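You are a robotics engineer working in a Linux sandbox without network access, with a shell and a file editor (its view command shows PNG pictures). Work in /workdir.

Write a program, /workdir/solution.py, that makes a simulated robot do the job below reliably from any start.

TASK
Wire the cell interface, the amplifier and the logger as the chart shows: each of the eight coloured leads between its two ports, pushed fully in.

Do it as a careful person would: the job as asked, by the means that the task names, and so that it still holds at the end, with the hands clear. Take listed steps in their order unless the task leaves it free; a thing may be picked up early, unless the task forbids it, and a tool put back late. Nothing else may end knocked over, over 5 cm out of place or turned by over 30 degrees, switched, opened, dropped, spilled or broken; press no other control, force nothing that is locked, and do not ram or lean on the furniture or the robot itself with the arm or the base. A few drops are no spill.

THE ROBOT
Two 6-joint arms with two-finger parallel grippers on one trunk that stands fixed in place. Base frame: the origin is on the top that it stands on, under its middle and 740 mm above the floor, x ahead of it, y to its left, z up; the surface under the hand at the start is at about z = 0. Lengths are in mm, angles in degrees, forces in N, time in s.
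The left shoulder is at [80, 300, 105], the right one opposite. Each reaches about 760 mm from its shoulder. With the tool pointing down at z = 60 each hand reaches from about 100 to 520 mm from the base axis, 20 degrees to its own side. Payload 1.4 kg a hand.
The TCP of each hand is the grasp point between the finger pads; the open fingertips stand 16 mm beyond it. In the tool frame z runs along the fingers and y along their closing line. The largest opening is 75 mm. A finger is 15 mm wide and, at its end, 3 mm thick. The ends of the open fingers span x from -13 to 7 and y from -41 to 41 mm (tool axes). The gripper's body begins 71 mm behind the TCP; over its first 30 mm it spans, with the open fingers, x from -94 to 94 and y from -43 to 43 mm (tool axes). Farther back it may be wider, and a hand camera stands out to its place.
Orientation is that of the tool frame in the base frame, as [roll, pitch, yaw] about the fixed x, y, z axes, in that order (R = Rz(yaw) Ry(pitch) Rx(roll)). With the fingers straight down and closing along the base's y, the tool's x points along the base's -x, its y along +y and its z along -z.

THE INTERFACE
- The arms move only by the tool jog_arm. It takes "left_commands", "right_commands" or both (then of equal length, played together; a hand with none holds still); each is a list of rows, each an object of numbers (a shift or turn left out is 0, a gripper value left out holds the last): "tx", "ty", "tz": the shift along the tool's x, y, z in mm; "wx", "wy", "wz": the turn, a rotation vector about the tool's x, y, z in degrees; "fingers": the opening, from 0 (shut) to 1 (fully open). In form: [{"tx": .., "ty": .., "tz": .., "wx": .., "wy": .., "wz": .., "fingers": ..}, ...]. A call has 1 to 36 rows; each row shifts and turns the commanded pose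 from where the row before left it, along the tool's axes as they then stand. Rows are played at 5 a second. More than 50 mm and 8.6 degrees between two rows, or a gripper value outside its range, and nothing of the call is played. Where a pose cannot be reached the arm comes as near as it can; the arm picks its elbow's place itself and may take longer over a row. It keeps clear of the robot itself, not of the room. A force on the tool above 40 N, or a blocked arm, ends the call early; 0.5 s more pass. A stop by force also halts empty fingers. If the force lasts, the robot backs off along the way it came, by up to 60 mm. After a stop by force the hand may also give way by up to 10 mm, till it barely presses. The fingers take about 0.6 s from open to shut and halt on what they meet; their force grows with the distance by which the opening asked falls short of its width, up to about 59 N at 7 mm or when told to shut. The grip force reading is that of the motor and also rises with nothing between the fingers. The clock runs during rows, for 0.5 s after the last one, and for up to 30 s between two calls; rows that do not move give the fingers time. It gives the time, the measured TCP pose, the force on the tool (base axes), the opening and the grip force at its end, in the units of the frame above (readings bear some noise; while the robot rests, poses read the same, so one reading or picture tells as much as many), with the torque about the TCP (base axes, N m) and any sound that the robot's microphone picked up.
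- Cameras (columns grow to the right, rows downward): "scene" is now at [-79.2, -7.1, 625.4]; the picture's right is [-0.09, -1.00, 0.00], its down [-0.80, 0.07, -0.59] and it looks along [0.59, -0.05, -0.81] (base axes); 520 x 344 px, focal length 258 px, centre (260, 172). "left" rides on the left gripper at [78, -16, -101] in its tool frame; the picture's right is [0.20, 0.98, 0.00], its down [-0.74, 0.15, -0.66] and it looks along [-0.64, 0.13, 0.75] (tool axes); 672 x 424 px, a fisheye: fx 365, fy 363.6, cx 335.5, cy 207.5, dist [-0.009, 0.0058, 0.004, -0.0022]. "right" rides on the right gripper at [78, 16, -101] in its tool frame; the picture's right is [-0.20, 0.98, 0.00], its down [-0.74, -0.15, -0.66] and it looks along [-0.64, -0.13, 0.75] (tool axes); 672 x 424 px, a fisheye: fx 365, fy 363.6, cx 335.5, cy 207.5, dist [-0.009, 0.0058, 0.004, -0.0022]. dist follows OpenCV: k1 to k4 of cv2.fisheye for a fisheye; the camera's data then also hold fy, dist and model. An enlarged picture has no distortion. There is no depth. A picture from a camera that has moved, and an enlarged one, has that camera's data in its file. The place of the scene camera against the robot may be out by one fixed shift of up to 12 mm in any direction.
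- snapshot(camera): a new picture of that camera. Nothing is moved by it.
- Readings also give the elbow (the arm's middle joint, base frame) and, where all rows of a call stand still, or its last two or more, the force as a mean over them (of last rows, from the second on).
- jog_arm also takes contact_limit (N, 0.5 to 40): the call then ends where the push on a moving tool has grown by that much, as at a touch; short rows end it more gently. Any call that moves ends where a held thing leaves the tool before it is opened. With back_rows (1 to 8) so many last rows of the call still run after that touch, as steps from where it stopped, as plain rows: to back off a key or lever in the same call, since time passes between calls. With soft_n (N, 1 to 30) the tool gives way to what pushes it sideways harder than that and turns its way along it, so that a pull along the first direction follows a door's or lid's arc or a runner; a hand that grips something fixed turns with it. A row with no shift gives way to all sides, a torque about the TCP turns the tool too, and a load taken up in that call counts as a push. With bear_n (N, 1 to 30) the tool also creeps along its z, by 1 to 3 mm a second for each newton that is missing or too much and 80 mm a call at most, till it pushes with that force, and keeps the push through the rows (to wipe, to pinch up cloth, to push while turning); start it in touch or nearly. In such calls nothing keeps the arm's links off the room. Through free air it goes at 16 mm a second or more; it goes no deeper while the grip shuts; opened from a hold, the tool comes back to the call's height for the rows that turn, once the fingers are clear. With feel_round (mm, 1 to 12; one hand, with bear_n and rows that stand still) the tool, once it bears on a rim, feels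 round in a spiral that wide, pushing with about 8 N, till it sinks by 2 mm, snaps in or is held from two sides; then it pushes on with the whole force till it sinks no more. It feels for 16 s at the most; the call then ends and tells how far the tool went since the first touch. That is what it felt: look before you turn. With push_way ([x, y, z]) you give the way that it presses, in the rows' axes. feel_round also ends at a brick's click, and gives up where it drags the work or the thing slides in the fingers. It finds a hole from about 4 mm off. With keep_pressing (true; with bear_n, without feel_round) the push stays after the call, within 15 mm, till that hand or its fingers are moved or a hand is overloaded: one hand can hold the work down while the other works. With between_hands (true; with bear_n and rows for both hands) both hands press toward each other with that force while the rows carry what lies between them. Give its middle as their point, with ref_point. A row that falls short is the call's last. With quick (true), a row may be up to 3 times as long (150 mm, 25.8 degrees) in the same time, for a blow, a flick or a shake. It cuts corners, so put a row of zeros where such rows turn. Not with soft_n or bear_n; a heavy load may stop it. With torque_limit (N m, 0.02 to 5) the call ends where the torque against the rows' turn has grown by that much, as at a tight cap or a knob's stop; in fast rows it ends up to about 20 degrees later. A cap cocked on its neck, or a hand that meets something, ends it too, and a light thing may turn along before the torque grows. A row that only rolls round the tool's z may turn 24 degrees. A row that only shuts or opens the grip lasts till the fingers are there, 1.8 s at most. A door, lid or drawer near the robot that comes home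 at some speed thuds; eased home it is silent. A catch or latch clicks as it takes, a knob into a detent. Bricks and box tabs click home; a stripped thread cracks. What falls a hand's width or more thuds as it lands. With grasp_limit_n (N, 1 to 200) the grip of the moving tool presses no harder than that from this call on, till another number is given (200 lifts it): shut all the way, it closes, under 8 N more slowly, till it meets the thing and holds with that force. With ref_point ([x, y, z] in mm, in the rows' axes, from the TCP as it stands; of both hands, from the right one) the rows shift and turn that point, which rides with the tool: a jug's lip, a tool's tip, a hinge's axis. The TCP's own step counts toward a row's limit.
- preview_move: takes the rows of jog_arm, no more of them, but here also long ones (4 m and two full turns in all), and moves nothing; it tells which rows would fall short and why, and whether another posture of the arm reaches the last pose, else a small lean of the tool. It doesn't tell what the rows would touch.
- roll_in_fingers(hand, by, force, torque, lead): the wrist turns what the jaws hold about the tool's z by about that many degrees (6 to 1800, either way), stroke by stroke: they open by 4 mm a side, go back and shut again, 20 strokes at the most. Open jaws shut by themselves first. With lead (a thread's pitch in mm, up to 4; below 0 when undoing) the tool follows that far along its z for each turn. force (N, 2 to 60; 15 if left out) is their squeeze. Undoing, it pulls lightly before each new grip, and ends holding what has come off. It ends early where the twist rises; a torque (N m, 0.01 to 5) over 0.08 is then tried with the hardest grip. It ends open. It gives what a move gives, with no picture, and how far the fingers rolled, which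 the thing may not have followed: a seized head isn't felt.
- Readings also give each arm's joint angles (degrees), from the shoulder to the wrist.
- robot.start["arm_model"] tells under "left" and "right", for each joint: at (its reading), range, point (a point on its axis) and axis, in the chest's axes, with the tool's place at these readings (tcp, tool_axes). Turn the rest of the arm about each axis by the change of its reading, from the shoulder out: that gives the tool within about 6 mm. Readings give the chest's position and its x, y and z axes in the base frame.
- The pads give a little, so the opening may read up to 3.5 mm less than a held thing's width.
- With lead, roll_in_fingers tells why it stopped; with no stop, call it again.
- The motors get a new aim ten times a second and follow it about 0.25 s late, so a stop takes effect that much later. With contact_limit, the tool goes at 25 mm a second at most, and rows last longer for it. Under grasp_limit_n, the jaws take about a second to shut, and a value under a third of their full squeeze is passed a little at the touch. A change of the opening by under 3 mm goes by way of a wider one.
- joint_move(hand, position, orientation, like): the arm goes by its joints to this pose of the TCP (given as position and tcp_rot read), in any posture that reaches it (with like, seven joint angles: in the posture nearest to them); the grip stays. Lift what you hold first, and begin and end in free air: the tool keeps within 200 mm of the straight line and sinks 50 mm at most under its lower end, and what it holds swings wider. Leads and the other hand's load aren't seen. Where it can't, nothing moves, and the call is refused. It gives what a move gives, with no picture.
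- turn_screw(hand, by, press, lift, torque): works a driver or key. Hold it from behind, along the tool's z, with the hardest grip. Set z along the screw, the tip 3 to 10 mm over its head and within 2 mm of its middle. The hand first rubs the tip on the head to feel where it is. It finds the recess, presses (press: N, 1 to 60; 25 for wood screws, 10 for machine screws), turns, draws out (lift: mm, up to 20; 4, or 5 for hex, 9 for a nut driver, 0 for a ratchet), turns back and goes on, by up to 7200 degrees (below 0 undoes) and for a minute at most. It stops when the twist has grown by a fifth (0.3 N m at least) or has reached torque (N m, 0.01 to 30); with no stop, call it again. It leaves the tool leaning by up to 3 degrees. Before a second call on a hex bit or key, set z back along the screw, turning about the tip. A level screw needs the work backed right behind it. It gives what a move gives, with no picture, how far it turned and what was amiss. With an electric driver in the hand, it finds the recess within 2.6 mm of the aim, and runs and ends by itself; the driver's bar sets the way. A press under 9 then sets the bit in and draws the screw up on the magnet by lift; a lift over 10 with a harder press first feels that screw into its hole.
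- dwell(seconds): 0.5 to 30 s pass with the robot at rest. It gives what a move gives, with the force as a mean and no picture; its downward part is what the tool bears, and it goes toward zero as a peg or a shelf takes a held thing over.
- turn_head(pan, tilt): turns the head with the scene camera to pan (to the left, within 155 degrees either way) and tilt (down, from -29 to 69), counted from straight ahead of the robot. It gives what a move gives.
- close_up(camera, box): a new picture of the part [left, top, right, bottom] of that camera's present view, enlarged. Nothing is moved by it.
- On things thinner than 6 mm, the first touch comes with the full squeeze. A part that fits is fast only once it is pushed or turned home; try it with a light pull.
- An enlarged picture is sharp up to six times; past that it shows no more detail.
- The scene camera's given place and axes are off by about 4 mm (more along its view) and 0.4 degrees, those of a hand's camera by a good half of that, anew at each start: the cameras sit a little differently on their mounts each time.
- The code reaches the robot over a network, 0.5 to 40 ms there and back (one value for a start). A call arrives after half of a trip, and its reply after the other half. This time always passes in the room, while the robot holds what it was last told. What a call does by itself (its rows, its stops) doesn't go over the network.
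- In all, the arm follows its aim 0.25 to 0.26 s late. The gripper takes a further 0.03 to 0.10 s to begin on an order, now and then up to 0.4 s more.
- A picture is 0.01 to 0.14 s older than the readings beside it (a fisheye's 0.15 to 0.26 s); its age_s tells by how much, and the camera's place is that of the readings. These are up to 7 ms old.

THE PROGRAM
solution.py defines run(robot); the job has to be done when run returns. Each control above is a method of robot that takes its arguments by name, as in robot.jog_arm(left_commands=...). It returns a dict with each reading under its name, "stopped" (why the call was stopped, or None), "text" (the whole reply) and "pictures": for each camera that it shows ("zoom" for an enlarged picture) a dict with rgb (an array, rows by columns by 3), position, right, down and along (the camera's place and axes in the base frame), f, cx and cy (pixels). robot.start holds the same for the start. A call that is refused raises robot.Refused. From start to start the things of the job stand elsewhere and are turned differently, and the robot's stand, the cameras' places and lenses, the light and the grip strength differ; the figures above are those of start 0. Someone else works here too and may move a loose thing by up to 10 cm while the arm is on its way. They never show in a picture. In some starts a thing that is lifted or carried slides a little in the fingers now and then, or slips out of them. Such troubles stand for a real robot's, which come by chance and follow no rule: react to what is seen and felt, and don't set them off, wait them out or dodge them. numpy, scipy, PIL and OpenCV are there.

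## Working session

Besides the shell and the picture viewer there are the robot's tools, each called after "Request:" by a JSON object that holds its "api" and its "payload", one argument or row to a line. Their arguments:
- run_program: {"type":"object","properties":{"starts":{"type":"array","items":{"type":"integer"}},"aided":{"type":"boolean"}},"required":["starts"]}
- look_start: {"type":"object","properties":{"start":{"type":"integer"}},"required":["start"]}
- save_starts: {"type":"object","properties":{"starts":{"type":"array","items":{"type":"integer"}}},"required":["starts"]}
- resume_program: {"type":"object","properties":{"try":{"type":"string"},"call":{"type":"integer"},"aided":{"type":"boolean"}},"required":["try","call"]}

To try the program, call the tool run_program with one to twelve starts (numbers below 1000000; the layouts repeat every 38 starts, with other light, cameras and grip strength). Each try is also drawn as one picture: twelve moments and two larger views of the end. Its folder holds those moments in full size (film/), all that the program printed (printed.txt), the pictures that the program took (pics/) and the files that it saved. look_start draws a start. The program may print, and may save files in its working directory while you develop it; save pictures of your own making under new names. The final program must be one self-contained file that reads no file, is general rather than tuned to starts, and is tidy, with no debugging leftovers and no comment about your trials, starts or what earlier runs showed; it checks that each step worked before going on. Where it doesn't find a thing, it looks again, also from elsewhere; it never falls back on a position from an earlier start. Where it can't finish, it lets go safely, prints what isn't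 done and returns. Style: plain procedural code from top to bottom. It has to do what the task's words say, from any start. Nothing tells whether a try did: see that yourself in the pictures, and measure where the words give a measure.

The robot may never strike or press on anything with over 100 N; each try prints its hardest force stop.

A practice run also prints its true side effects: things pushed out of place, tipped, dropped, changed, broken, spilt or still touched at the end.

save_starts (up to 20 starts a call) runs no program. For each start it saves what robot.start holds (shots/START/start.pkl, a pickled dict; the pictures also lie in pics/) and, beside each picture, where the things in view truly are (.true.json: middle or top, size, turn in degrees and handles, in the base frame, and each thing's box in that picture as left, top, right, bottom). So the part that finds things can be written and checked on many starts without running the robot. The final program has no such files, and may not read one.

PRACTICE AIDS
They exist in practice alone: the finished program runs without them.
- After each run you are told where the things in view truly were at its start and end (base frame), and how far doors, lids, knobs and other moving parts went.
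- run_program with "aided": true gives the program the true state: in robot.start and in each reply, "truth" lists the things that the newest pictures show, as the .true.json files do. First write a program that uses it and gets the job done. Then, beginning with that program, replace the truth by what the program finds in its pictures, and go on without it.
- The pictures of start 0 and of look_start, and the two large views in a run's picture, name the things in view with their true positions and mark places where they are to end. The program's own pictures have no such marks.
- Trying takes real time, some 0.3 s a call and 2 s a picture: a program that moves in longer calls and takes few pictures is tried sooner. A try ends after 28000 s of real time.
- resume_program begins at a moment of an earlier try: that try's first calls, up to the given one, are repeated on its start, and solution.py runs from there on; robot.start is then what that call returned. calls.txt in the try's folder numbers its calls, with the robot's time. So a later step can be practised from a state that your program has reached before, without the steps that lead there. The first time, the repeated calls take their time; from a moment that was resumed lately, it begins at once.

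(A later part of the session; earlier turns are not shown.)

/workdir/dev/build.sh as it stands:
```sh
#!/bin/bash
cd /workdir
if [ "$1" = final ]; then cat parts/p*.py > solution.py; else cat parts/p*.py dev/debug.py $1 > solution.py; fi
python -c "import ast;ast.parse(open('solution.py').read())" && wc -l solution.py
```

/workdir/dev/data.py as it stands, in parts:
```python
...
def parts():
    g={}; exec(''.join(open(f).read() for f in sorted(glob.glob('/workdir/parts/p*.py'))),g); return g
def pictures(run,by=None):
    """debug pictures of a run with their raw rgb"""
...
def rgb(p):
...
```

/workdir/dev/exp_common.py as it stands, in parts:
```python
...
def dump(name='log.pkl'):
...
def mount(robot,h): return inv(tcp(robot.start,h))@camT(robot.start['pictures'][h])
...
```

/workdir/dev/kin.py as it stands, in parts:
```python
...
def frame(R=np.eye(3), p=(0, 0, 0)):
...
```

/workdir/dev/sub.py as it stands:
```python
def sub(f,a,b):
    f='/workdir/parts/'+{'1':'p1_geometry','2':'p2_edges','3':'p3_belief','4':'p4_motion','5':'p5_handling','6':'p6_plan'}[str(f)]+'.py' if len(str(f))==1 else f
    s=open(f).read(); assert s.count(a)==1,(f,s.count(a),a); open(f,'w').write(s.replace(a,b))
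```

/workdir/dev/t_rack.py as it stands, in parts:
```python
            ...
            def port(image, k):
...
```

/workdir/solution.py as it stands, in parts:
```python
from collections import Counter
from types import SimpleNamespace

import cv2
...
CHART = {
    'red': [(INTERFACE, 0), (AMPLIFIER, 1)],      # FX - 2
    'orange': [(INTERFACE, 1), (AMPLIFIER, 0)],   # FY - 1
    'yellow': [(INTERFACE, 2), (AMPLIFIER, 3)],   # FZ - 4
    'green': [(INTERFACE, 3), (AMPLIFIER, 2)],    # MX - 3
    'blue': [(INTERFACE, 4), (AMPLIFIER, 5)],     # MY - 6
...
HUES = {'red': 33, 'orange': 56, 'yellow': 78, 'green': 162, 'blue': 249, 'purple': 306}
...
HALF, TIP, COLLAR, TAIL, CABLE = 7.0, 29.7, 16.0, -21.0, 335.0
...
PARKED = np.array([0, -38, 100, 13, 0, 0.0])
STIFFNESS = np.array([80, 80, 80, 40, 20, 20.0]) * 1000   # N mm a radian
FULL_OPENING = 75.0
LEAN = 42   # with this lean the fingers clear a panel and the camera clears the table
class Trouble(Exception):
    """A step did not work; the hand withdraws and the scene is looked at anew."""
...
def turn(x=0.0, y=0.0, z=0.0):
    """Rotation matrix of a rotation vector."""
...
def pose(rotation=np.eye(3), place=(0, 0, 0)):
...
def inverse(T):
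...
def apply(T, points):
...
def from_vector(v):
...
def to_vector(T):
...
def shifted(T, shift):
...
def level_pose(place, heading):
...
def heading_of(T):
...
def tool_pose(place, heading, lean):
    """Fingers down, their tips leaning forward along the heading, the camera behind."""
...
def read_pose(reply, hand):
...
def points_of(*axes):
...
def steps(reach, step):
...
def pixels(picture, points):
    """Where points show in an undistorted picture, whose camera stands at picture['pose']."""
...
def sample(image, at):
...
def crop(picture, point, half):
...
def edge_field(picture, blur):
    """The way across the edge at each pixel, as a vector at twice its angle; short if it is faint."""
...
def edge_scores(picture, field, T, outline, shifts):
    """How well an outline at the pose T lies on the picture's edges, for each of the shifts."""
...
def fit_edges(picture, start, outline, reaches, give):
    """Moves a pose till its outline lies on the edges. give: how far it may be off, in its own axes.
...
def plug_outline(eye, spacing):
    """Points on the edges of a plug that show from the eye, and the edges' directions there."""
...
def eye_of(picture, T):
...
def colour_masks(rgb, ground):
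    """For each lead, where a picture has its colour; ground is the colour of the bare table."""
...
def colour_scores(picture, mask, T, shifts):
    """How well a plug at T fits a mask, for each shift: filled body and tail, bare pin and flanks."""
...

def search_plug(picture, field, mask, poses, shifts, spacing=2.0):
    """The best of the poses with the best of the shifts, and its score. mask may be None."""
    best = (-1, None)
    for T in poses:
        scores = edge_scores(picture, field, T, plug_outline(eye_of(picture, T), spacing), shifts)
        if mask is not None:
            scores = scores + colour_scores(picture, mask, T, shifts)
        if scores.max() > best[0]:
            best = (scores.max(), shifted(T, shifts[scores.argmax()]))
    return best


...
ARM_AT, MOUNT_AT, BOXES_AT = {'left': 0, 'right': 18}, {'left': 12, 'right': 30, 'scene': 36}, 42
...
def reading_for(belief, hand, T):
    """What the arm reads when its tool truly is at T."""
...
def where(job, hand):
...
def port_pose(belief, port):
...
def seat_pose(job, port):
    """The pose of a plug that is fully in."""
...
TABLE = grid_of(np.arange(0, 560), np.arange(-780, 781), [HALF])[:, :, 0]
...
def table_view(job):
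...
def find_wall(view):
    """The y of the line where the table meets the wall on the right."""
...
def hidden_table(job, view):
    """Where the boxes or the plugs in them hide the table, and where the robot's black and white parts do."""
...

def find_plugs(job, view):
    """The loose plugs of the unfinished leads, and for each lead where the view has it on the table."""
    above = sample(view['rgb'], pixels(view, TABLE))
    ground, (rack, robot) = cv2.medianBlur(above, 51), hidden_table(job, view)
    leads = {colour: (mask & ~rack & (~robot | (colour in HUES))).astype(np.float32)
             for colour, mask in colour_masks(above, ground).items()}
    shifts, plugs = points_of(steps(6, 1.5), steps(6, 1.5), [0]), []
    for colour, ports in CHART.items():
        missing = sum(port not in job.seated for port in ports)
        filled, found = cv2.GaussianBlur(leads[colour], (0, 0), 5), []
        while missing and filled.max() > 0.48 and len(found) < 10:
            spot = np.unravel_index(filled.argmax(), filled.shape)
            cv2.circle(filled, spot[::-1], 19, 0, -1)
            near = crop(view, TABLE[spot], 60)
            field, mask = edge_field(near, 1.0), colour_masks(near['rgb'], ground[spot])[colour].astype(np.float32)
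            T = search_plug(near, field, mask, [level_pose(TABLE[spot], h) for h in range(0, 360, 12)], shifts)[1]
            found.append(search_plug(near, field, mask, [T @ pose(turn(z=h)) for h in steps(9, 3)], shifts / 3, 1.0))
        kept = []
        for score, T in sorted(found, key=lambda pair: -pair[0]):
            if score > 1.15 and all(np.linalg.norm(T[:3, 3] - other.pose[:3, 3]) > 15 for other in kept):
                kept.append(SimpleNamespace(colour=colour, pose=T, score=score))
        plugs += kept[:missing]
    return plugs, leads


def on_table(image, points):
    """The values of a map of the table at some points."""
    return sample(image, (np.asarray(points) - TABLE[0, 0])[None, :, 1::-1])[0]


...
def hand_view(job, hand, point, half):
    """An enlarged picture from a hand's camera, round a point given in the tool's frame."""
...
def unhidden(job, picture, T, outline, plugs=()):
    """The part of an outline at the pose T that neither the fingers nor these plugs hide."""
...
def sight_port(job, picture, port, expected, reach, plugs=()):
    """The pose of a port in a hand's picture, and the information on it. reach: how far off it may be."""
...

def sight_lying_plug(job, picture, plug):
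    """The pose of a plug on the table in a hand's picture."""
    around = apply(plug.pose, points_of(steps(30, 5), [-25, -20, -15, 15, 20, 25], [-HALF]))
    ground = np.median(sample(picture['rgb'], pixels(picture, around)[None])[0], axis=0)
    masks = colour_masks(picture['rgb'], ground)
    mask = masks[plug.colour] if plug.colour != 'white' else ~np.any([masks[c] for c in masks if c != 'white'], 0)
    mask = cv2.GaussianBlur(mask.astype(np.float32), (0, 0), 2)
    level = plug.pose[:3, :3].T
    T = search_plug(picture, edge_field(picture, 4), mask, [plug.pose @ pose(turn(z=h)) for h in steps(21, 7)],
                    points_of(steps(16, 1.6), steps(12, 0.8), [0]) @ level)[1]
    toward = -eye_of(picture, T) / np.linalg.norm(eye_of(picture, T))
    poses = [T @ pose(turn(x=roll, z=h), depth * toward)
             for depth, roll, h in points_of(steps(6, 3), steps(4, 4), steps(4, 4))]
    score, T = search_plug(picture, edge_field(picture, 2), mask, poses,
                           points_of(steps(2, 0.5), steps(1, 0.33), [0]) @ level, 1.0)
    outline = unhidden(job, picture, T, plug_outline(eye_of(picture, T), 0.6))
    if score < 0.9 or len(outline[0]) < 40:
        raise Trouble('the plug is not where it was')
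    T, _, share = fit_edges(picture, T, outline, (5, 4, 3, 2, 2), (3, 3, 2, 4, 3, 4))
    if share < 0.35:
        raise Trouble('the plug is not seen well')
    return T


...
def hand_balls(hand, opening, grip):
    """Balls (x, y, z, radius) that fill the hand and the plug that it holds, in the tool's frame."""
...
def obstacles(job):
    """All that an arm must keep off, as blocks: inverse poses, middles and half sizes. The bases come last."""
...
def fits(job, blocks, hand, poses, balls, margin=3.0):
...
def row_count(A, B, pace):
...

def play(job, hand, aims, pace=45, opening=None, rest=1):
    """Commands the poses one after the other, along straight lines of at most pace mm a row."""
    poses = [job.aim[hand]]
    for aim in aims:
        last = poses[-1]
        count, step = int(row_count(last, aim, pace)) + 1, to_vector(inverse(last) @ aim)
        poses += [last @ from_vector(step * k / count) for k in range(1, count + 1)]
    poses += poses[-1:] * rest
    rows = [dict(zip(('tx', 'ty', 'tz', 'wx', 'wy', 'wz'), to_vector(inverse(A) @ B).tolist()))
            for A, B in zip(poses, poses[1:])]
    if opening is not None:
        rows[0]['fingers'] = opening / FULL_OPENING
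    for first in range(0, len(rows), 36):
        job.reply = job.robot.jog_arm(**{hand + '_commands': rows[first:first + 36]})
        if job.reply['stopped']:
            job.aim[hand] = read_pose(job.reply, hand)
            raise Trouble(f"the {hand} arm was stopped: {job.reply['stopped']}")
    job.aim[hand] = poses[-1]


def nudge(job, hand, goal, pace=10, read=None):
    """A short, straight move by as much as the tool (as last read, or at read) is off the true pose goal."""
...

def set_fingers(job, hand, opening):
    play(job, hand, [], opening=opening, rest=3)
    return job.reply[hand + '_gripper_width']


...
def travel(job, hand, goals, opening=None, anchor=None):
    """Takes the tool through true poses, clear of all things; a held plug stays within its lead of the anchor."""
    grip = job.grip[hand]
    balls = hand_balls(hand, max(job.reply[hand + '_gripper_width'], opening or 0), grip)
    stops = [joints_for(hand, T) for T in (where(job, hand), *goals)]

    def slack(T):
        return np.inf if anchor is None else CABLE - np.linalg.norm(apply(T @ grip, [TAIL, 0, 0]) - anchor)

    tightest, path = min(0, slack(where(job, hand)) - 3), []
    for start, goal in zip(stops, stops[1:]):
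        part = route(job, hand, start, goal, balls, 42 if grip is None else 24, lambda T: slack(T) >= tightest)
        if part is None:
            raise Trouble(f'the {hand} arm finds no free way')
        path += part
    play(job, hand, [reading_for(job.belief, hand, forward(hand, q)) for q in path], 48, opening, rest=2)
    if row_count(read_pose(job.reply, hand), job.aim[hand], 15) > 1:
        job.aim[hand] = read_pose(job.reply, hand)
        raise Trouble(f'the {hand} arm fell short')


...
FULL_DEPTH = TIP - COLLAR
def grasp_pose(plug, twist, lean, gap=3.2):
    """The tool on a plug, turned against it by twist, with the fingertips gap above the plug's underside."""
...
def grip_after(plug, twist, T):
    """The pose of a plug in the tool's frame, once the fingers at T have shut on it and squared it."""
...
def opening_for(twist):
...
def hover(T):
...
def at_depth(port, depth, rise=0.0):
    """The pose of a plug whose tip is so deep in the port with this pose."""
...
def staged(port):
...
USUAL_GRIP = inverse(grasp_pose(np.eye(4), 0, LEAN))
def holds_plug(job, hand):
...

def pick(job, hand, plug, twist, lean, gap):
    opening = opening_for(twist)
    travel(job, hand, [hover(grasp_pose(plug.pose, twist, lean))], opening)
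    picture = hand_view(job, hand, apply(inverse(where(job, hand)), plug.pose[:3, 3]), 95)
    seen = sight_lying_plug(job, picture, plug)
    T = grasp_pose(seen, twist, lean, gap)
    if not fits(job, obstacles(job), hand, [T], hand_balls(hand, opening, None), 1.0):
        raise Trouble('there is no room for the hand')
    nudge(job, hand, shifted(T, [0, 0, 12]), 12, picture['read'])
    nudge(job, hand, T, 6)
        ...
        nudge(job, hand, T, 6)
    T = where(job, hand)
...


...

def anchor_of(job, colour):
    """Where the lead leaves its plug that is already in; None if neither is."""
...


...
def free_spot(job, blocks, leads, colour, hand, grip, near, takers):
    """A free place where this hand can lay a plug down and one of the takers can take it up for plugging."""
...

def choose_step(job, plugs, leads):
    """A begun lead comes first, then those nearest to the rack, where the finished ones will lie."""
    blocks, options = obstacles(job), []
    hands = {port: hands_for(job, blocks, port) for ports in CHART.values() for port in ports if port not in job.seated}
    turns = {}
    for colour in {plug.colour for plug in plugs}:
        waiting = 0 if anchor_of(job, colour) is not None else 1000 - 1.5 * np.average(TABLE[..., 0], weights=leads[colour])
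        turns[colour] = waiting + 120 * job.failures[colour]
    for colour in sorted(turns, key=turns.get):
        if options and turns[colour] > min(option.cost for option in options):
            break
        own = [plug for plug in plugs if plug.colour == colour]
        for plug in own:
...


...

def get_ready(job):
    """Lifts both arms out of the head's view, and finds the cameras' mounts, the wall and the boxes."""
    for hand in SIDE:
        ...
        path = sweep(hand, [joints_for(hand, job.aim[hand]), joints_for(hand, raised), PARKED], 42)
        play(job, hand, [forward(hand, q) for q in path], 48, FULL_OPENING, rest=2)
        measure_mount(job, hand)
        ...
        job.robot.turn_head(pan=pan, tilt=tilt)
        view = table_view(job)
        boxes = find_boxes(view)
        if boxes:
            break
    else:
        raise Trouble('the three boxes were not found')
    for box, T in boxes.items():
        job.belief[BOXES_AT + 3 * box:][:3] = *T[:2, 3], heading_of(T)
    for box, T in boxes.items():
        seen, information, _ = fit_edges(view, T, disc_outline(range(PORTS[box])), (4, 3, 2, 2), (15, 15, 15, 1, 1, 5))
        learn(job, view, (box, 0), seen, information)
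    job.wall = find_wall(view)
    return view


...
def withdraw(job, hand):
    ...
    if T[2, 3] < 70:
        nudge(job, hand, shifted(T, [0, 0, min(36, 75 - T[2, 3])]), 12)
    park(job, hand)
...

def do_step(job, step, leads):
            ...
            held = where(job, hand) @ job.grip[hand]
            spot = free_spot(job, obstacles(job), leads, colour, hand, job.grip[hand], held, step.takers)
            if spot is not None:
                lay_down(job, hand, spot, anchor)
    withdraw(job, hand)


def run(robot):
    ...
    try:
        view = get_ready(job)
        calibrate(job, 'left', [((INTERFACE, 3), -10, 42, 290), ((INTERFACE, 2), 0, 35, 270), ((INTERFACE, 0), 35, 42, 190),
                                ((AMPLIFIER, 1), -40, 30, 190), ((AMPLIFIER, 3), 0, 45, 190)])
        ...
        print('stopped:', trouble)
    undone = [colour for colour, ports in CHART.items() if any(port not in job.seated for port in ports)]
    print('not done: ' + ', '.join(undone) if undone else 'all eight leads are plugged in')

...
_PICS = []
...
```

```bash
cd /workdir && python - <<'E'
import sys; sys.path.insert(0,'dev')
from sub import sub
import re
def between(f,a,b,new):
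    f='/workdir/parts/'+f+'.py'; s=open(f).read(); i=s.index(a); j=s.index(b,i) if b else len(s); open(f,'w').write(s[:i]+new+s[j:])
open('dev/sub.py','a').write('''
def between(f,a,b,new):
    import glob
    f=glob.glob('/workdir/parts/p%s_*.py'%f)[0]; s=open(f).read(); i=s.index(a); j=s.index(b,i) if b else len(s); open(f,'w').write(s[:i]+new+s[j:])
''')
sub(1,'STIFFNESS = np.array([80, 80, 80, 40, 20, 20.0]) * 1000   # N mm a radian\n','')
between('p2_edges','def search_plug',None,'''def search_plug(picture, field, mask, poses, shifts, spacing=2.0):
    """Each of the poses with its best shift, as (score, pose), the best first. mask may be None."""
    found = []
    for T in poses:
        scores = edge_scores(picture, field, T, plug_outline(eye_of(picture, T), spacing), shifts)
        if mask is not None:
            scores = scores + colour_scores(picture, mask, T, shifts)
        found.append((scores.max(), shifted(T, shifts[scores.argmax()])))
    return sorted(found, key=lambda pair: -pair[0])
''')
between('p3_belief','def find_plugs','def on_table','''def survey(job):
    """Looks at the table: the view, the colour of the bare table, and for each lead a map of where it lies."""
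    view = table_view(job)
    above = sample(view['rgb'], pixels(view, TABLE))
    ground, (rack, robot) = cv2.medianBlur(above, 51), hidden_table(job, view)
    leads = {colour: (mask & ~rack & (~robot | (colour in HUES))).astype(np.float32)
             for colour, mask in colour_masks(above, ground).items()}
    return SimpleNamespace(view=view, ground=ground, leads=leads)


def find_plugs(job, table, colour):
    """The loose plugs of a lead."""
    filled, found, plugs = cv2.GaussianBlur(table.leads[colour], (0, 0), 5), [], []
    shifts = points_of(steps(6, 1.5), steps(6, 1.5), [0])
    while filled.max() > 0.48 and len(found) < 10:
        spot = np.unravel_index(filled.argmax(), filled.shape)
        cv2.circle(filled, spot[::-1], 19, 0, -1)
        near = crop(table.view, TABLE[spot], 60)
        field, mask = edge_field(near, 1.0), colour_masks(near['rgb'], table.ground[spot])[colour].astype(np.float32)
        T = search_plug(near, field, mask, [level_pose(TABLE[spot], h) for h in range(0, 360, 12)], shifts)[0][1]
        found.append(search_plug(near, field, mask, [T @ pose(turn(z=h)) for h in steps(9, 3)], shifts / 3, 1.0)[0])
    for score, T in sorted(found, key=lambda pair: -pair[0]):
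        if score > 1.15 and all(np.linalg.norm(T[:3, 3] - other.pose[:3, 3]) > 15 for other in plugs):
            plugs.append(SimpleNamespace(colour=colour, pose=T, score=score))
    return plugs[:sum(port not in job.seated for port in CHART[colour])]


''')
between('p3_belief','def sight_lying_plug',None,'''def fit_plug(job, picture, mask, poses, shifts, give):
    """Searches the poses with the shifts for a plug and fits the best finds; returns a score and the pose."""
    scale = picture['f'] / np.linalg.norm(eye_of(picture, poses[0]))
    fine, fitted = edge_field(picture, 0.2 * scale, True), []
    for _, T in search_plug(picture, edge_field(picture, 0.45 * scale, True), mask, poses, shifts, 1.5)[:4]:
        for reaches in ((10, 7, 5), (4, 3, 2, 2)):
            outline = unhidden(job, picture, T, plug_outline(eye_of(picture, T), 0.7))
            if len(outline[0]) > 40:
                T = fit_edges(picture, T, outline, reaches, give)[0]
        fitted.append(T)
    return search_plug(picture, fine, None, fitted, np.zeros((1, 3)), 0.7)[0]


def sight_lying_plug(job, picture, plug):
    """The pose of a plug on the table in a hand's picture. It may lie tilted on another lead."""
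    around = apply(plug.pose, points_of(steps(30, 5), [-25, -20, -15, 15, 20, 25], [-HALF]))
    ground = np.median(sample(picture['rgb'], pixels(picture, around)[None])[0], axis=0)
    masks = colour_masks(picture['rgb'], ground)
    mask = masks[plug.colour] if plug.colour != 'white' else ~np.any([masks[c] for c in masks if c != 'white'], 0)
    mask = 0.4 * cv2.GaussianBlur(mask.astype(np.float32), (0, 0), 2)
    shifts = points_of(steps(14, 0.8), steps(12, 0.8), [0]) @ plug.pose[:3, :3].T
    best = (0, None)
    for tilts in ([(0, 0)], points_of(steps(30, 15), steps(12, 12))):
        poses = [plug.pose @ pose(turn(z=h) @ turn(y=pitch) @ turn(x=roll))
                 for roll, pitch in tilts for h in steps(18, 6 if len(tilts) == 1 else 9)]
        best = max(best, fit_plug(job, picture, mask, poses, shifts, (3, 3, 3, 6, 5, 5)), key=lambda pair: pair[0])
        if best[0] > 0.55:
            break
    if best[0] < 0.36:
        raise Trouble('the plug is not where it was')
    return best[1]


def sight_held_plug(job, picture, grip):
    """The pose of the held plug in the tool's frame: its place by its back, its tilt by the far edge of its top."""
    start = picture['tool'] @ grip
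    picture = crop(picture, start[:3, 3], 150)
    field, eye = edge_field(picture, 1.5, True), eye_of(picture, start)
    points, tangents = plug_outline(eye, 0.7)
    back = tuple(part[abs(points[:, 0] + 11) < 1.1] for part in (points, tangents))
    shifts, best = points_of([0], steps(2, 0.2), steps(6, 0.2)) @ start[:3, :3].T, -1
    for depth in steps(8, 2):
        T = start @ pose(place=-depth * eye / np.linalg.norm(eye))
        scores = edge_scores(picture, field, T, back, shifts) - 0.0006 * depth ** 2
        if scores.max() > best:
            best, found = scores.max(), shifted(T, shifts[scores.argmax()])
    found = fit_edges(picture, found, back, (3, 2, 2), (2, 1, 2, 0.7, 0.1, 0.1))[0]
    far, hinge = (points_of([10], steps(4.5, 0.5), [HALF]), np.tile([0, 1.0, 0], (19, 1))), pose(place=[-10, 0, HALF])
    tilted = {pitch: found @ hinge @ pose(turn(y=pitch)) @ inverse(hinge) for pitch in steps(14, 0.25)}
    T = tilted[max(tilted, key=lambda pitch: edge_scores(picture, field, tilted[pitch], far, np.zeros((1, 3)))[0]
                   * (0.45 + 0.55 * np.exp(-(pitch / 5) ** 2)) * (eye_of(picture, tilted[pitch])[2] > HALF + 5))]
    outline = unhidden(job, picture, T, plug_outline(eye_of(picture, T), 0.5))
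    if best < 0.33 or len(outline[0]) < 40:
        raise Trouble('the plug is not seen well in the fingers')
    return inverse(picture['tool']) @ fit_edges(picture, T, outline, (2, 2), (2, 1, 2, 0.7, 3, 0.4))[0]
''')
between('p4_motion','def play','def set_fingers','''def play(job, hand, aims, pace=45, opening=None, rest=1, **options):
    """Commands the poses one after the other, along straight lines of at most pace mm a row."""
    poses = [job.aim[hand]]
    for aim in aims:
        last = poses[-1]
        count, step = int(row_count(last, aim, pace)) + 1, to_vector(inverse(last) @ aim)
        poses += [last @ from_vector(step * k / count) for k in range(1, count + 1)]
    poses += poses[-1:] * rest
    rows = [dict(zip(('tx', 'ty', 'tz', 'wx', 'wy', 'wz'), to_vector(inverse(A) @ B).tolist()))
            for A, B in zip(poses, poses[1:])]
    if opening is not None:
        rows[0]['fingers'] = opening / FULL_OPENING
    for first in range(0, len(rows), 36):
        job.reply = job.robot.jog_arm(**{hand + '_commands': rows[first:first + 36]}, **options)
        if job.reply['stopped']:
            job.aim[hand] = read_pose(job.reply, hand)
            if not options:
                raise Trouble(f"the {hand} arm was stopped: {job.reply['stopped']}")
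            return
    job.aim[hand] = poses[-1]
    trailing = to_vector(inverse(poses[-1]) @ read_pose(job.reply, hand))
    if np.linalg.norm(trailing[:3]) > 16 and not options:
        raise Trouble(f'the {hand} arm fell short')
    if aims and np.linalg.norm(trailing[:3]) < 9:   # later commands make up for what the arm keeps trailing by
        job.aim[hand] = poses[-1] @ from_vector(0.45 * trailing)


def move(job, hand, goals, pace=10, **options):
    """A short move along straight lines through true poses."""
    play(job, hand, [reading_for(job.belief, hand, T) for T in goals], pace, **options)
    return where(job, hand)


''')
sub(4,'''    if row_count(read_pose(job.reply, hand), job.aim[hand], 15) > 1:
        job.aim[hand] = read_pose(job.reply, hand)
        raise Trouble(f'the {hand} arm fell short')
''','')
sub(4,"48, opening, rest=2)","48, opening)")
between('p5_handling','def pick',None,'''def look_down(job, hand, point, heading, distance, opening):
    """Takes a picture of a point with the hand's camera, steeply from above and behind."""
    ahead = np.array([78, 0, -101]) + distance * np.array([-0.36, 0, 0.93])
    blocks, balls = obstacles(job), hand_balls(hand, opening, None)
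    for farther, swing, lean in points_of([0, 25], [0, 15, -15], [18, 30, 42, 5]):
        T = tool_pose(point + [0, 0, farther], heading + swing, lean) @ pose(place=-ahead)
        if fits(job, blocks, hand, [T], balls, 8):
            travel(job, hand, [T], opening)
            return hand_view(job, hand, apply(inverse(where(job, hand)), point), 90)
    raise Trouble('the hand cannot get there to look')


def grasp(job, hand, plug, twist, lean, gap):
    """Comes down on a plug at this pose and shuts the fingers on it."""
    opening, T = opening_for(twist), grasp_pose(plug, twist, lean, gap)
    if not fits(job, obstacles(job), hand, [T], hand_balls(hand, opening, None), 1.0):
        raise Trouble('there is no room for the hand')
    move(job, hand, [hover(T), shifted(T, [0, 0, 16])], 16)
    for _ in range(2):
        off = move(job, hand, [T], 5, contact_limit=18)[:3, 3] - T[:3, 3]
        if np.linalg.norm(off) < 2.2:
            break
    if off[2] > 4.5:
        raise Trouble('something is under the fingers')
    T = where(job, hand)
    width = set_fingers(job, hand, 0)
    if not holds_plug(job, hand):
        raise Trouble(f'the fingers shut on {width} mm')
    job.grip[hand] = grip_after(plug, twist, T)


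def pick(job, hand, plug, twist, lean, gap):
    picture = look_down(job, hand, plug.pose[:3, 3], heading_of(plug.pose) + twist, 170, opening_for(twist))
    grasp(job, hand, sight_lying_plug(job, picture, plug), twist, lean, gap)
    move(job, hand, [shifted(where(job, hand), [0, 0, 45])], 14, rest=0)
    if not holds_plug(job, hand):
        raise Trouble('the plug slipped out')


def lay_down(job, hand, spot, anchor):
    """Lays the held plug on the table at the pose spot."""
    T = shifted(spot, [0, 0, 2.5]) @ inverse(job.grip[hand])
    travel(job, hand, [hover(T)], anchor=anchor)
    move(job, hand, [T], 5, contact_limit=18)
    set_fingers(job, hand, 28)
    job.grip[hand] = None


def sight_both(job, hand, port, last, reach):
    """Looks at the held plug and its port, last seen at last: the port's pose, and the pin's tip in its frame."""
    if not holds_plug(job, hand):
        raise Trouble('the plug slipped out')
    picture = hand_view(job, hand, USUAL_GRIP[:3, 3], 120)
    job.grip[hand] = sight_held_plug(job, picture, job.grip[hand])
    plug = picture['tool'] @ job.grip[hand]
    expected = pose(port_pose(job.belief, port)[:3, :3], last[:3, 3])
    seen = sight_port(job, picture, port, expected, reach, [plug])[0]
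    return seen, apply(inverse(seen) @ plug, [TIP, 0, 0])


def align(job, hand, port):
    """Brings the pin to just before the hole; returns the port's pose as seen from there."""
    seen, tip = sight_both(job, hand, port, port_pose(job.belief, port), 9)
    if not fits(job, obstacles(job), hand, [at_depth(seen, FULL_DEPTH) @ inverse(job.grip[hand])],
                hand_balls(hand, 14, None), -2.0):
        raise Trouble('the plug sits badly in the fingers')
    for attempt in range(5):
        move(job, hand, [at_depth(seen, -4) @ inverse(job.grip[hand])], 6)
        seen, tip = sight_both(job, hand, port, seen, 5)
        if np.hypot(*tip[1:]) < 1.5 + 0.3 * attempt:
            return seen
    raise Trouble('the pin does not come to rest before the hole')


def push(job, hand, seen, force):
    """Feels for the hole and pushes the held plug in; tells whether it snapped home."""
    way = (inverse(where(job, hand)) @ seen)[:3, 0]
    play(job, hand, [], rest=2, bear_n=force, feel_round=4, push_way=way.tolist())
    return 'snap' in str(job.reply.get('heard'))


def push_home(job, hand, port, seen):
    """Pushes, and harder if the pin sticks in the hole; tells whether the pin is in the hole."""
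    for force in (20, 25, 30):
        if push(job, hand, seen, force):
            return True
        seen, tip = sight_both(job, hand, port, seen, 6)
        if tip[0] < 4:
            move(job, hand, [shifted(where(job, hand), -(tip[0] + 12) * seen[:3, 0])], 4)
            return False
    return True


def back_away(job, hand, port):
    set_fingers(job, hand, 24)
    job.grip[hand] = None
    move(job, hand, [shifted(where(job, hand), port_pose(job.belief, port)[:3, :3] @ [-14, 0, 36])], 12, rest=0)


def inspect(job, hand, port):
    """Looks at a port from above: the pose of the plug in it, and how deep it sits; None and 0 if it is empty."""
    expected = port_pose(job.belief, port)
    picture = look_down(job, hand, seat_pose(job, port)[:3, 3], heading_of(expected), 200, 30)
    seen, information = sight_port(job, picture, port, expected, 9, [seat_pose(job, port)])
    job.lessons.append((picture, port, seen, information))
    poses = [at_depth(seen, FULL_DEPTH) @ pose(turn(x=roll)) for roll in steps(42, 7)]
    shifts = points_of(np.arange(-11, 2, 0.5), steps(0.5, 0.5), [0]) @ seen[:3, :3].T
    score, T = fit_plug(job, picture, None, poses, shifts, (2, 0.3, 0.15, 4, 1.5, 1.5))
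    return (T, apply(inverse(seen) @ T, [TIP, 0, 0])[0]) if score > 0.3 else (None, 0)


def plug_in(job, hand, colour, port, stops, anchor):
    """Carries the held plug by way of the stops (poses of it) to its port and pushes it in."""
    stops = [*stops, staged(port_pose(job.belief, port))]
    travel(job, hand, [stop @ inverse(job.grip[hand]) for stop in stops], anchor=anchor)
    if not any(push_home(job, hand, port, align(job, hand, port)) for _ in range(3)):
        raise Trouble('the plug does not go in')
    job.seated[port] = colour
    at = BOXES_AT + 3 * port[0]   # the push may have shifted the box
    job.doubt[at:at + 3, at:at + 3] += np.diag([1.5, 1.0, 0.4]) ** 2
    back_away(job, hand, port)
    inspect(job, hand, port)
''')
sub(6,'''def choose_step(job, plugs, leads):''','''def choose_step(job, table):''')
sub(6,'''    blocks, options = obstacles(job), []
''','''    blocks, leads, options = obstacles(job), table.leads, []
''')
sub(6,'''    for colour in {plug.colour for plug in plugs}:
        waiting = 0 if anchor_of(job, colour) is not None else 1000 - 1.5 * np.average(TABLE[..., 0], weights=leads[colour])
        turns[colour] = waiting + 120 * job.failures[colour]
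''','''    for colour in unfinished(job):
        ahead = np.average(TABLE[..., 0], weights=leads[colour] + 1e-9)
        turns[colour] = (1000 - 1.5 * ahead if anchor_of(job, colour) is None else 0) + 120 * job.failures[colour]
''')
sub(6,"own = [plug for plug in plugs if plug.colour == colour]","own = find_plugs(job, table, colour)")
sub(6,'''def anchor_of(job, colour):''','''def unfinished(job):
    return [colour for colour, ports in CHART.items() if any(port not in job.seated for port in ports)]


def anchor_of(job, colour):''')
sub(6,"        nudge(job, hand, shifted(T, [0, 0, min(36, 75 - T[2, 3])]), 12)","        move(job, hand, [shifted(T, [0, 0, min(36, 75 - T[2, 3])])], 14, rest=0)")
sub(6,'''            spot = free_spot(job, obstacles(job), leads, colour, hand, job.grip[hand], held, step.takers)
            if spot is not None:
                lay_down(job, hand, spot, anchor)
''','''            spot = free_spot(job, obstacles(job), leads, colour, hand, job.grip[hand], held, step.takers)
            with suppress(Trouble):
                if spot is not None:
                    lay_down(job, hand, spot, anchor)
''')
sub(1,"from collections import Counter\n","from collections import Counter\nfrom contextlib import suppress\n")
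sub(6,'''            view = table_view(job)
            if len(job.seated) == 2 * len(CHART):
                break
            plugs, leads = find_plugs(job, view)
            step = choose_step(job, plugs, leads)
            if step is None:
                break
            do_step(job, step, leads)
''','''            table = survey(job)
            step = choose_step(job, table)
            if step is None or sum(job.failures.values()) > 7:
                break
            do_step(job, step, table.leads)
''')
sub(6,"        view = get_ready(job)\n","        get_ready(job)\n")
sub(6,"    job.wall = find_wall(view)\n    return view\n","    job.wall = find_wall(view)\n")
sub(6,"    undone = [colour for colour, ports in CHART.items() if any(port not in job.seated for port in ports)]\n","    undone = unfinished(job)\n")
sub(6,"48, FULL_OPENING, rest=2)","48, FULL_OPENING)")
E
cat > dev/debug.py <<'E'


# ======== development only ========
import pickle, time, traceback, os, sys
np.set_printoptions(precision=1, suppress=True, linewidth=220)
_LOG = open('log.txt', 'w'); _N = [0]; _JOB = [None]; _CALLS = [0]; _STEP=[0]; _LAST=[None]
def _log(*a):
    job = _JOB[0]
    print('[%d t%.0f]' % (_CALLS[0], job.reply['t'] if job else 0), *a, file=_LOG, flush=True)
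def _save(tag, im):
    _N[0] += 1
    cv2.imwrite('d%04d_s%02d_%s.jpg' % (_N[0], _STEP[0], tag), np.ascontiguousarray(im[..., ::-1]), [1, 88])
def _dots(im, picture, P, col):
    for u in pixels(picture, P).clip(-999, 9999): cv2.circle(im, (int(round(u[0] * 4)), int(round(u[1] * 4))), 4, col, -1, shift=2)
def _wrap(name):
    def deco(f):
        g = globals()[name]
        globals()[name] = lambda *a, **k: f(g, *a, **k)
    return deco
_print = print
def print(*a, **k):
    _print(*a, **k)
    if 'file' not in k: _log('>>>', *a)
@_wrap('fit_edges')
def _(g, picture, start, outline, reaches, give):
    r = g(picture, start, outline, reaches, give); _LAST[0] = r[2]; _OUT[0] = apply(r[0], outline[0])
    return r
_OUT = [None]; _PICS = []
def _mark(P, v): _PICS[-1].setdefault('fits', []).append((P, v))
def _plug(picture, T): return apply(T, plug_outline(eye_of(picture, T), 0.6)[0])
@_wrap('fit_plug')
def _(g, job, picture, *a):
    r = g(job, picture, *a)
    if r[0] > picture.get('score', 0): picture['score'] = r[0]; picture['plug'] = r[1]
    return r
def _flush():
    while _PICS:
        p = _PICS.pop(0); im = (p['rgb'] * min(3, 110 / np.median(p['rgb']))).clip(0, 255).astype(np.uint8)
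        if 'plug' in p: p.setdefault('fits', []).append((_plug(p, p['plug']), p['score']))
        for P, share in p.get('fits', []): _dots(im, p, P[::2], (0, 255, 0))
        cv2.putText(im, '%d %s %s' % (p['call'], p['by'], ' '.join('%.2f' % s for _, s in p.get('fits', []))), (5, 660), 0, 1.1, (255, 255, 0), 2)
        _save(p['by'], im)
        pickle.dump({k: v for k, v in p.items() if k not in ('rgb', 'fits')}, open('d%04d.pkl' % _N[0], 'wb'))
@_wrap('hand_view')
def _(g, job, hand, point, half):
    _flush(); p = g(job, hand, point, half); by = sys._getframe(2).f_code.co_name
    p['by'] = sys._getframe(3).f_code.co_name if by == 'look_down' else by; p['call'] = _CALLS[0]; _PICS.append(p)
    return p
def _keep(name, args):
    _PICS[-1].setdefault('args', []).append((name, args, {k: v for k, v in vars(_JOB[0]).items() if k in ('belief', 'mount', 'wall')} | {'seated': dict(_JOB[0].seated), 'reply': {k: v for k, v in _JOB[0].reply.items() if 'width' in k}}))
@_wrap('sight_port')
def _(g, job, picture, port, expected, reach, plugs=()):
    _keep('sight_port', (port, expected, reach, plugs))
    r = g(job, picture, port, expected, reach, plugs); _mark(_OUT[0], _LAST[0]); picture['pshare'] = _LAST[0]
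    if reach > 6: _log('  port', port, 'off', to_vector(inverse(port_pose(job.belief, port)) @ r[0]), 'share %.2f' % _LAST[0])
    return r
@_wrap('sight_lying_plug')
def _(g, job, picture, plug):
    _keep('sight_lying_plug', (plug,))
    try: return g(job, picture, plug)
    finally: _log('  lying off', to_vector(inverse(plug.pose) @ picture['plug']), 'score %.2f' % picture['score'])
@_wrap('sight_held_plug')
def _(g, job, picture, grip):
    _keep('sight_held_plug', (grip,))
    T = g(job, picture, grip); _HELD[0] = _LAST[0]; _mark(_OUT[0], _LAST[0])
    return T
_HELD = [0]
@_wrap('sight_both')
def _(g, job, hand, port, last, reach):
    grip = job.grip[hand]; r = g(job, hand, port, last, reach)
    _log('  tip', r[1], 'rot', to_vector(inverse(r[0]) @ where(job, hand) @ job.grip[hand])[3:], 'slip', to_vector(inverse(grip) @ job.grip[hand])[[0, 1, 2, 4]], 'sh %.2f %.2f' % (_HELD[0], _LAST[0]))
    return r
@_wrap('push')
def _(g, job, hand, seen, force):
    t = job.reply['t']; r = g(job, hand, seen, force); y = job.reply
    _log('  PUSH', force, 'snap' if r else 'NOSNAP', '%.0fs' % (y['t'] - t), 'went', np.array(y.get('the %s tool went since the first touch' % hand, [0, 0, 0])) @ seen[:3, :3], 'F', np.array(y.get(hand + '_mean force', [0, 0, 0])) @ seen[:3, :3], str(y['stopped']).split('): ')[-1].split('; the comm')[0][:90])
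    return r
@_wrap('inspect')
def _(g, job, hand, port):
    r = g(job, hand, port); _log('  seated', port, 'depth %.2f' % r[1], 'score %.2f' % _PICS[-1].get('score', 0), r[0] is not None and to_vector(inverse(job.lessons[-1][2]) @ r[0])[1:])
    return r
@_wrap('grasp')
def _(g, job, hand, plug, twist, lean, gap):
    try: g(job, hand, plug, twist, lean, gap)
    finally: _log('  shut', job.reply[hand + '_gripper_width'], 'off', to_vector(inverse(grasp_pose(plug, twist, lean, gap)) @ where(job, hand))[:3], 'z %.1f' % plug[2, 3])
@_wrap('learn')
def _(g, job, picture, *a):
    _JOB[0] = job; g(job, picture, *a)
@_wrap('measure_mount')
def _(g, job, hand):
    _JOB[0] = job; g(job, hand); _log('mount', hand, job.mount[hand][:3, 3] - job.given_mount[hand][:3, 3])
@_wrap('calibrate')
def _(g, job, hand, *a):
    g(job, hand, *a); _log('belief', hand, job.belief[ARM_AT[hand]:][:18], 'scene', job.belief[36:42], 'boxes', job.belief[42:], 'wall', job.wall)
@_wrap('table_view')
def _(g, job):
    _flush(); _STEP[0] += 1; call = _CALLS[0]; v = g(job)
    im = sample(v['rgb'], pixels(v, TABLE))[::-1, ::-1]
    _save('top', (im * min(3, 110 / np.median(im))).clip(0, 255).astype(np.uint8))
    cv2.imwrite('view%02d.jpg' % _STEP[0], v['rgb'][..., ::-1], [1, 97])
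    pickle.dump(dict(view={k: x for k, x in v.items() if k != 'rgb'}, job={k: x for k, x in vars(job).items() if k not in ('robot', 'reply', 'lessons')}, call=call, step=_STEP[0]), open('view%02d.pkl' % _STEP[0], 'wb'))
    return v
_FOUND = []
@_wrap('find_plugs')
def _(g, *a):
    r = g(*a); _FOUND.extend(r); return r
@_wrap('choose_step')
def _(g, job, table):
    _FOUND.clear(); t = time.process_time(); s = g(job, table)
    _log('== step', _STEP[0], 'seated', len(job.seated), 'plugs', ' '.join('%s(%.0f,%.0f,%.0f|%.2f)' % (p.colour[:3], *p.pose[:2, 3], heading_of(p.pose), p.score) for p in _FOUND))
    if s: _log('   -> s%d' % _STEP[0], s.plug.colour, s.plug.pose[:2, 3].round(), round(heading_of(s.plug.pose)), s.hand, 'grasp', s.twist, s.lean, 'cost %.0f' % s.cost, ('port %s via %s' % (s.port, [x[:2, 3].round().tolist() for x in s.stops])) if s.port else 'MOVE to %s %.0f' % (s.spot[:2, 3], heading_of(s.spot)), 'cpu %.1f' % (time.process_time() - t))
    return s
class _Robot:
    def __init__(self, robot): self.r = robot
    def __getattr__(self, name):
        f = getattr(self.r, name)
        if name in ('start', 'Refused'): return f
        def call(**k):
            _CALLS[0] += 1; r = f(**k)
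            if r.get('heard') and not ('snap' == str(r['heard']) and 'feel_round' in k): _log('HEARD', r['heard'])
            if name == 'jog_arm' and ('short' in r['text'] or 'reach' in r['text']): _log('TEXT', [l for l in r['text'].split('\n') if 'short' in l or 'reach' in l])
            if name == 'jog_arm' and r['stopped'] and 'feel_round' not in k: _log('STOP', r['stopped'][:110])
            return r
        return call
@_wrap('run')
def _(g, robot):
    t = time.time()
    try: g(_Robot(robot))
    except Exception: _log(traceback.format_exc()); raise
    finally:
        _flush(); _log('end; real %.0f s, cpu %.0f s' % (time.time() - t, time.process_time()), 'boxes', _JOB[0].belief[42:])
E
dev/build.sh && python -m pyflakes solution.py 2>/dev/null | head; cat > dev/h5.py <<'E'
from data import *
import time
G=parts(); globals().update({k:v for k,v in G.items() if k[0]!='_'})
f0=G['fit_plug']; S=[]
def fp(*a):
    r=f0(*a); S.append(r); return r
G['fit_plug']=fp
ims=[]
for p in pictures('/workdir/runs/013_start12',['pick']):
    name,args,st=p['args'][0]; rgb(p); t=time.time(); S.clear()
    try: sight_lying_plug(SimpleNamespace(**st),p,*args)
    except Trouble as e: print(e)
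    s,T=max(S,key=lambda r:r[0]); print(p['call'],args[0].colour,to_vector(inverse(args[0].pose)@T).round(1),[round(r[0],2) for r in S],'%.1fs'%(time.time()-t))
E
python dev/h5.py
```

```text
1365 solution.py
43 black [ 1.5  3.6  2.1  0.  -1.2  0.8] [np.float64(0.68)] 0.7s
61 white [-1.3 -3.6  0.9 -0.3 -0.  -6.7] [np.float64(0.6)] 0.6s
100 green [-0.3  1.5 -0.2 -0.4 -0.6  3.6] [np.float64(0.65)] 0.6s
139 yellow [-0.9 -2.5  2.7 -0.2  2.4 -1. ] [np.float64(0.63)] 0.6s
189 blue [ 7.   0.  -1.9 -0.9 -0.4 -0.9] [np.float64(0.66)] 0.6s
210 purple [-0.8 -2.5  2.1 -0.2 -0.1 -1.4] [np.float64(0.57)] 0.6s
250 black [ 1.6  1.9  2.8  0.2 -1.1  1.8] [np.float64(0.68)] 0.6s
316 black [ 0.9  0.3 -0.5 -0.5  0.9  0.5] [np.float64(0.65)] 0.6s
389 black [-2.6  0.   1.1 -0.2  1.4  1.3] [np.float64(0.67)] 0.6s
466 black [-2.5  2.1  0.6  0.   1.6  1.5] [np.float64(0.67)] 0.6s
509 white [-1.7 -1.3  2.  -0.5 -0.   0.7] [np.float64(0.63)] 0.7s
548 red [1.4 0.7 1.4 1.4 1.7 1.7] [np.float64(0.67)] 0.5s
593 red [-0.5 -1.6  1.7 -0.8  0.3 -3.9] [np.float64(0.68)] 0.6s
704 red [-1.2 -2.1  0.5  3.5 11.3 -0.3] [np.float64(0.52), np.float64(0.53)] 2.3s
742 purple [ 0.   0.8  0.7 -1.1  0.7  0.6] [np.float64(0.63)] 0.6s
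782 blue [ 2.4  0.7 -1.4 -1.3  0.3  0.8] [np.float64(0.66)] 0.6s
802 orange [ 0.6  2.1 -0.4  0.5  0.4 -0.7] [np.float64(0.66)] 0.6s
822 yellow [ 7.3  0.6  0.4 -3.  10.4  0.8] [np.float64(0.3), np.float64(0.44)] 2.2s
858 yellow [ 2.4 -5.8  0.8  0.5  0.5 -1.8] [np.float64(0.71)] 0.5s
966 yellow [ 3.5  0.4  1.1 -0.3  5.9  2.4] [np.float64(0.55), np.float64(0.55)] 1.8s
1046 yellow [ 2.8 -1.3  1.7 -0.2  1.   0.2] [np.float64(0.68)] 0.5s
1069 yellow [ 3.3 -1.7  2.1  0.2  1.  -1. ] [np.float64(0.71)] 0.6s
1091 yellow [-1.4 -0.2  2.1 -0.5  4.1 -0.6] [np.float64(0.7)] 0.6s
1113 yellow [ 3.  -1.4  1.8  0.3  0.9 -1.4] [np.float64(0.67)] 0.6s
1136 orange [ 0.3 -2.2  0.1 -1.4  0.2 -1.9] [np.float64(0.64)] 0.6s
1241 blue [ 1.  -1.5  1.5 -1.  -0.7 -5.9] [np.float64(0.42), np.float64(0.45)] 2.6s
1263 yellow [-0.4 -0.1  2.9  0.3  1.3  2.5] [np.float64(0.69)] 0.7s
1286 yellow [ 2.7 -1.8  0.9 -0.7  0.7  3.3] [np.float64(0.49), np.float64(0.49)] 2.7s
```

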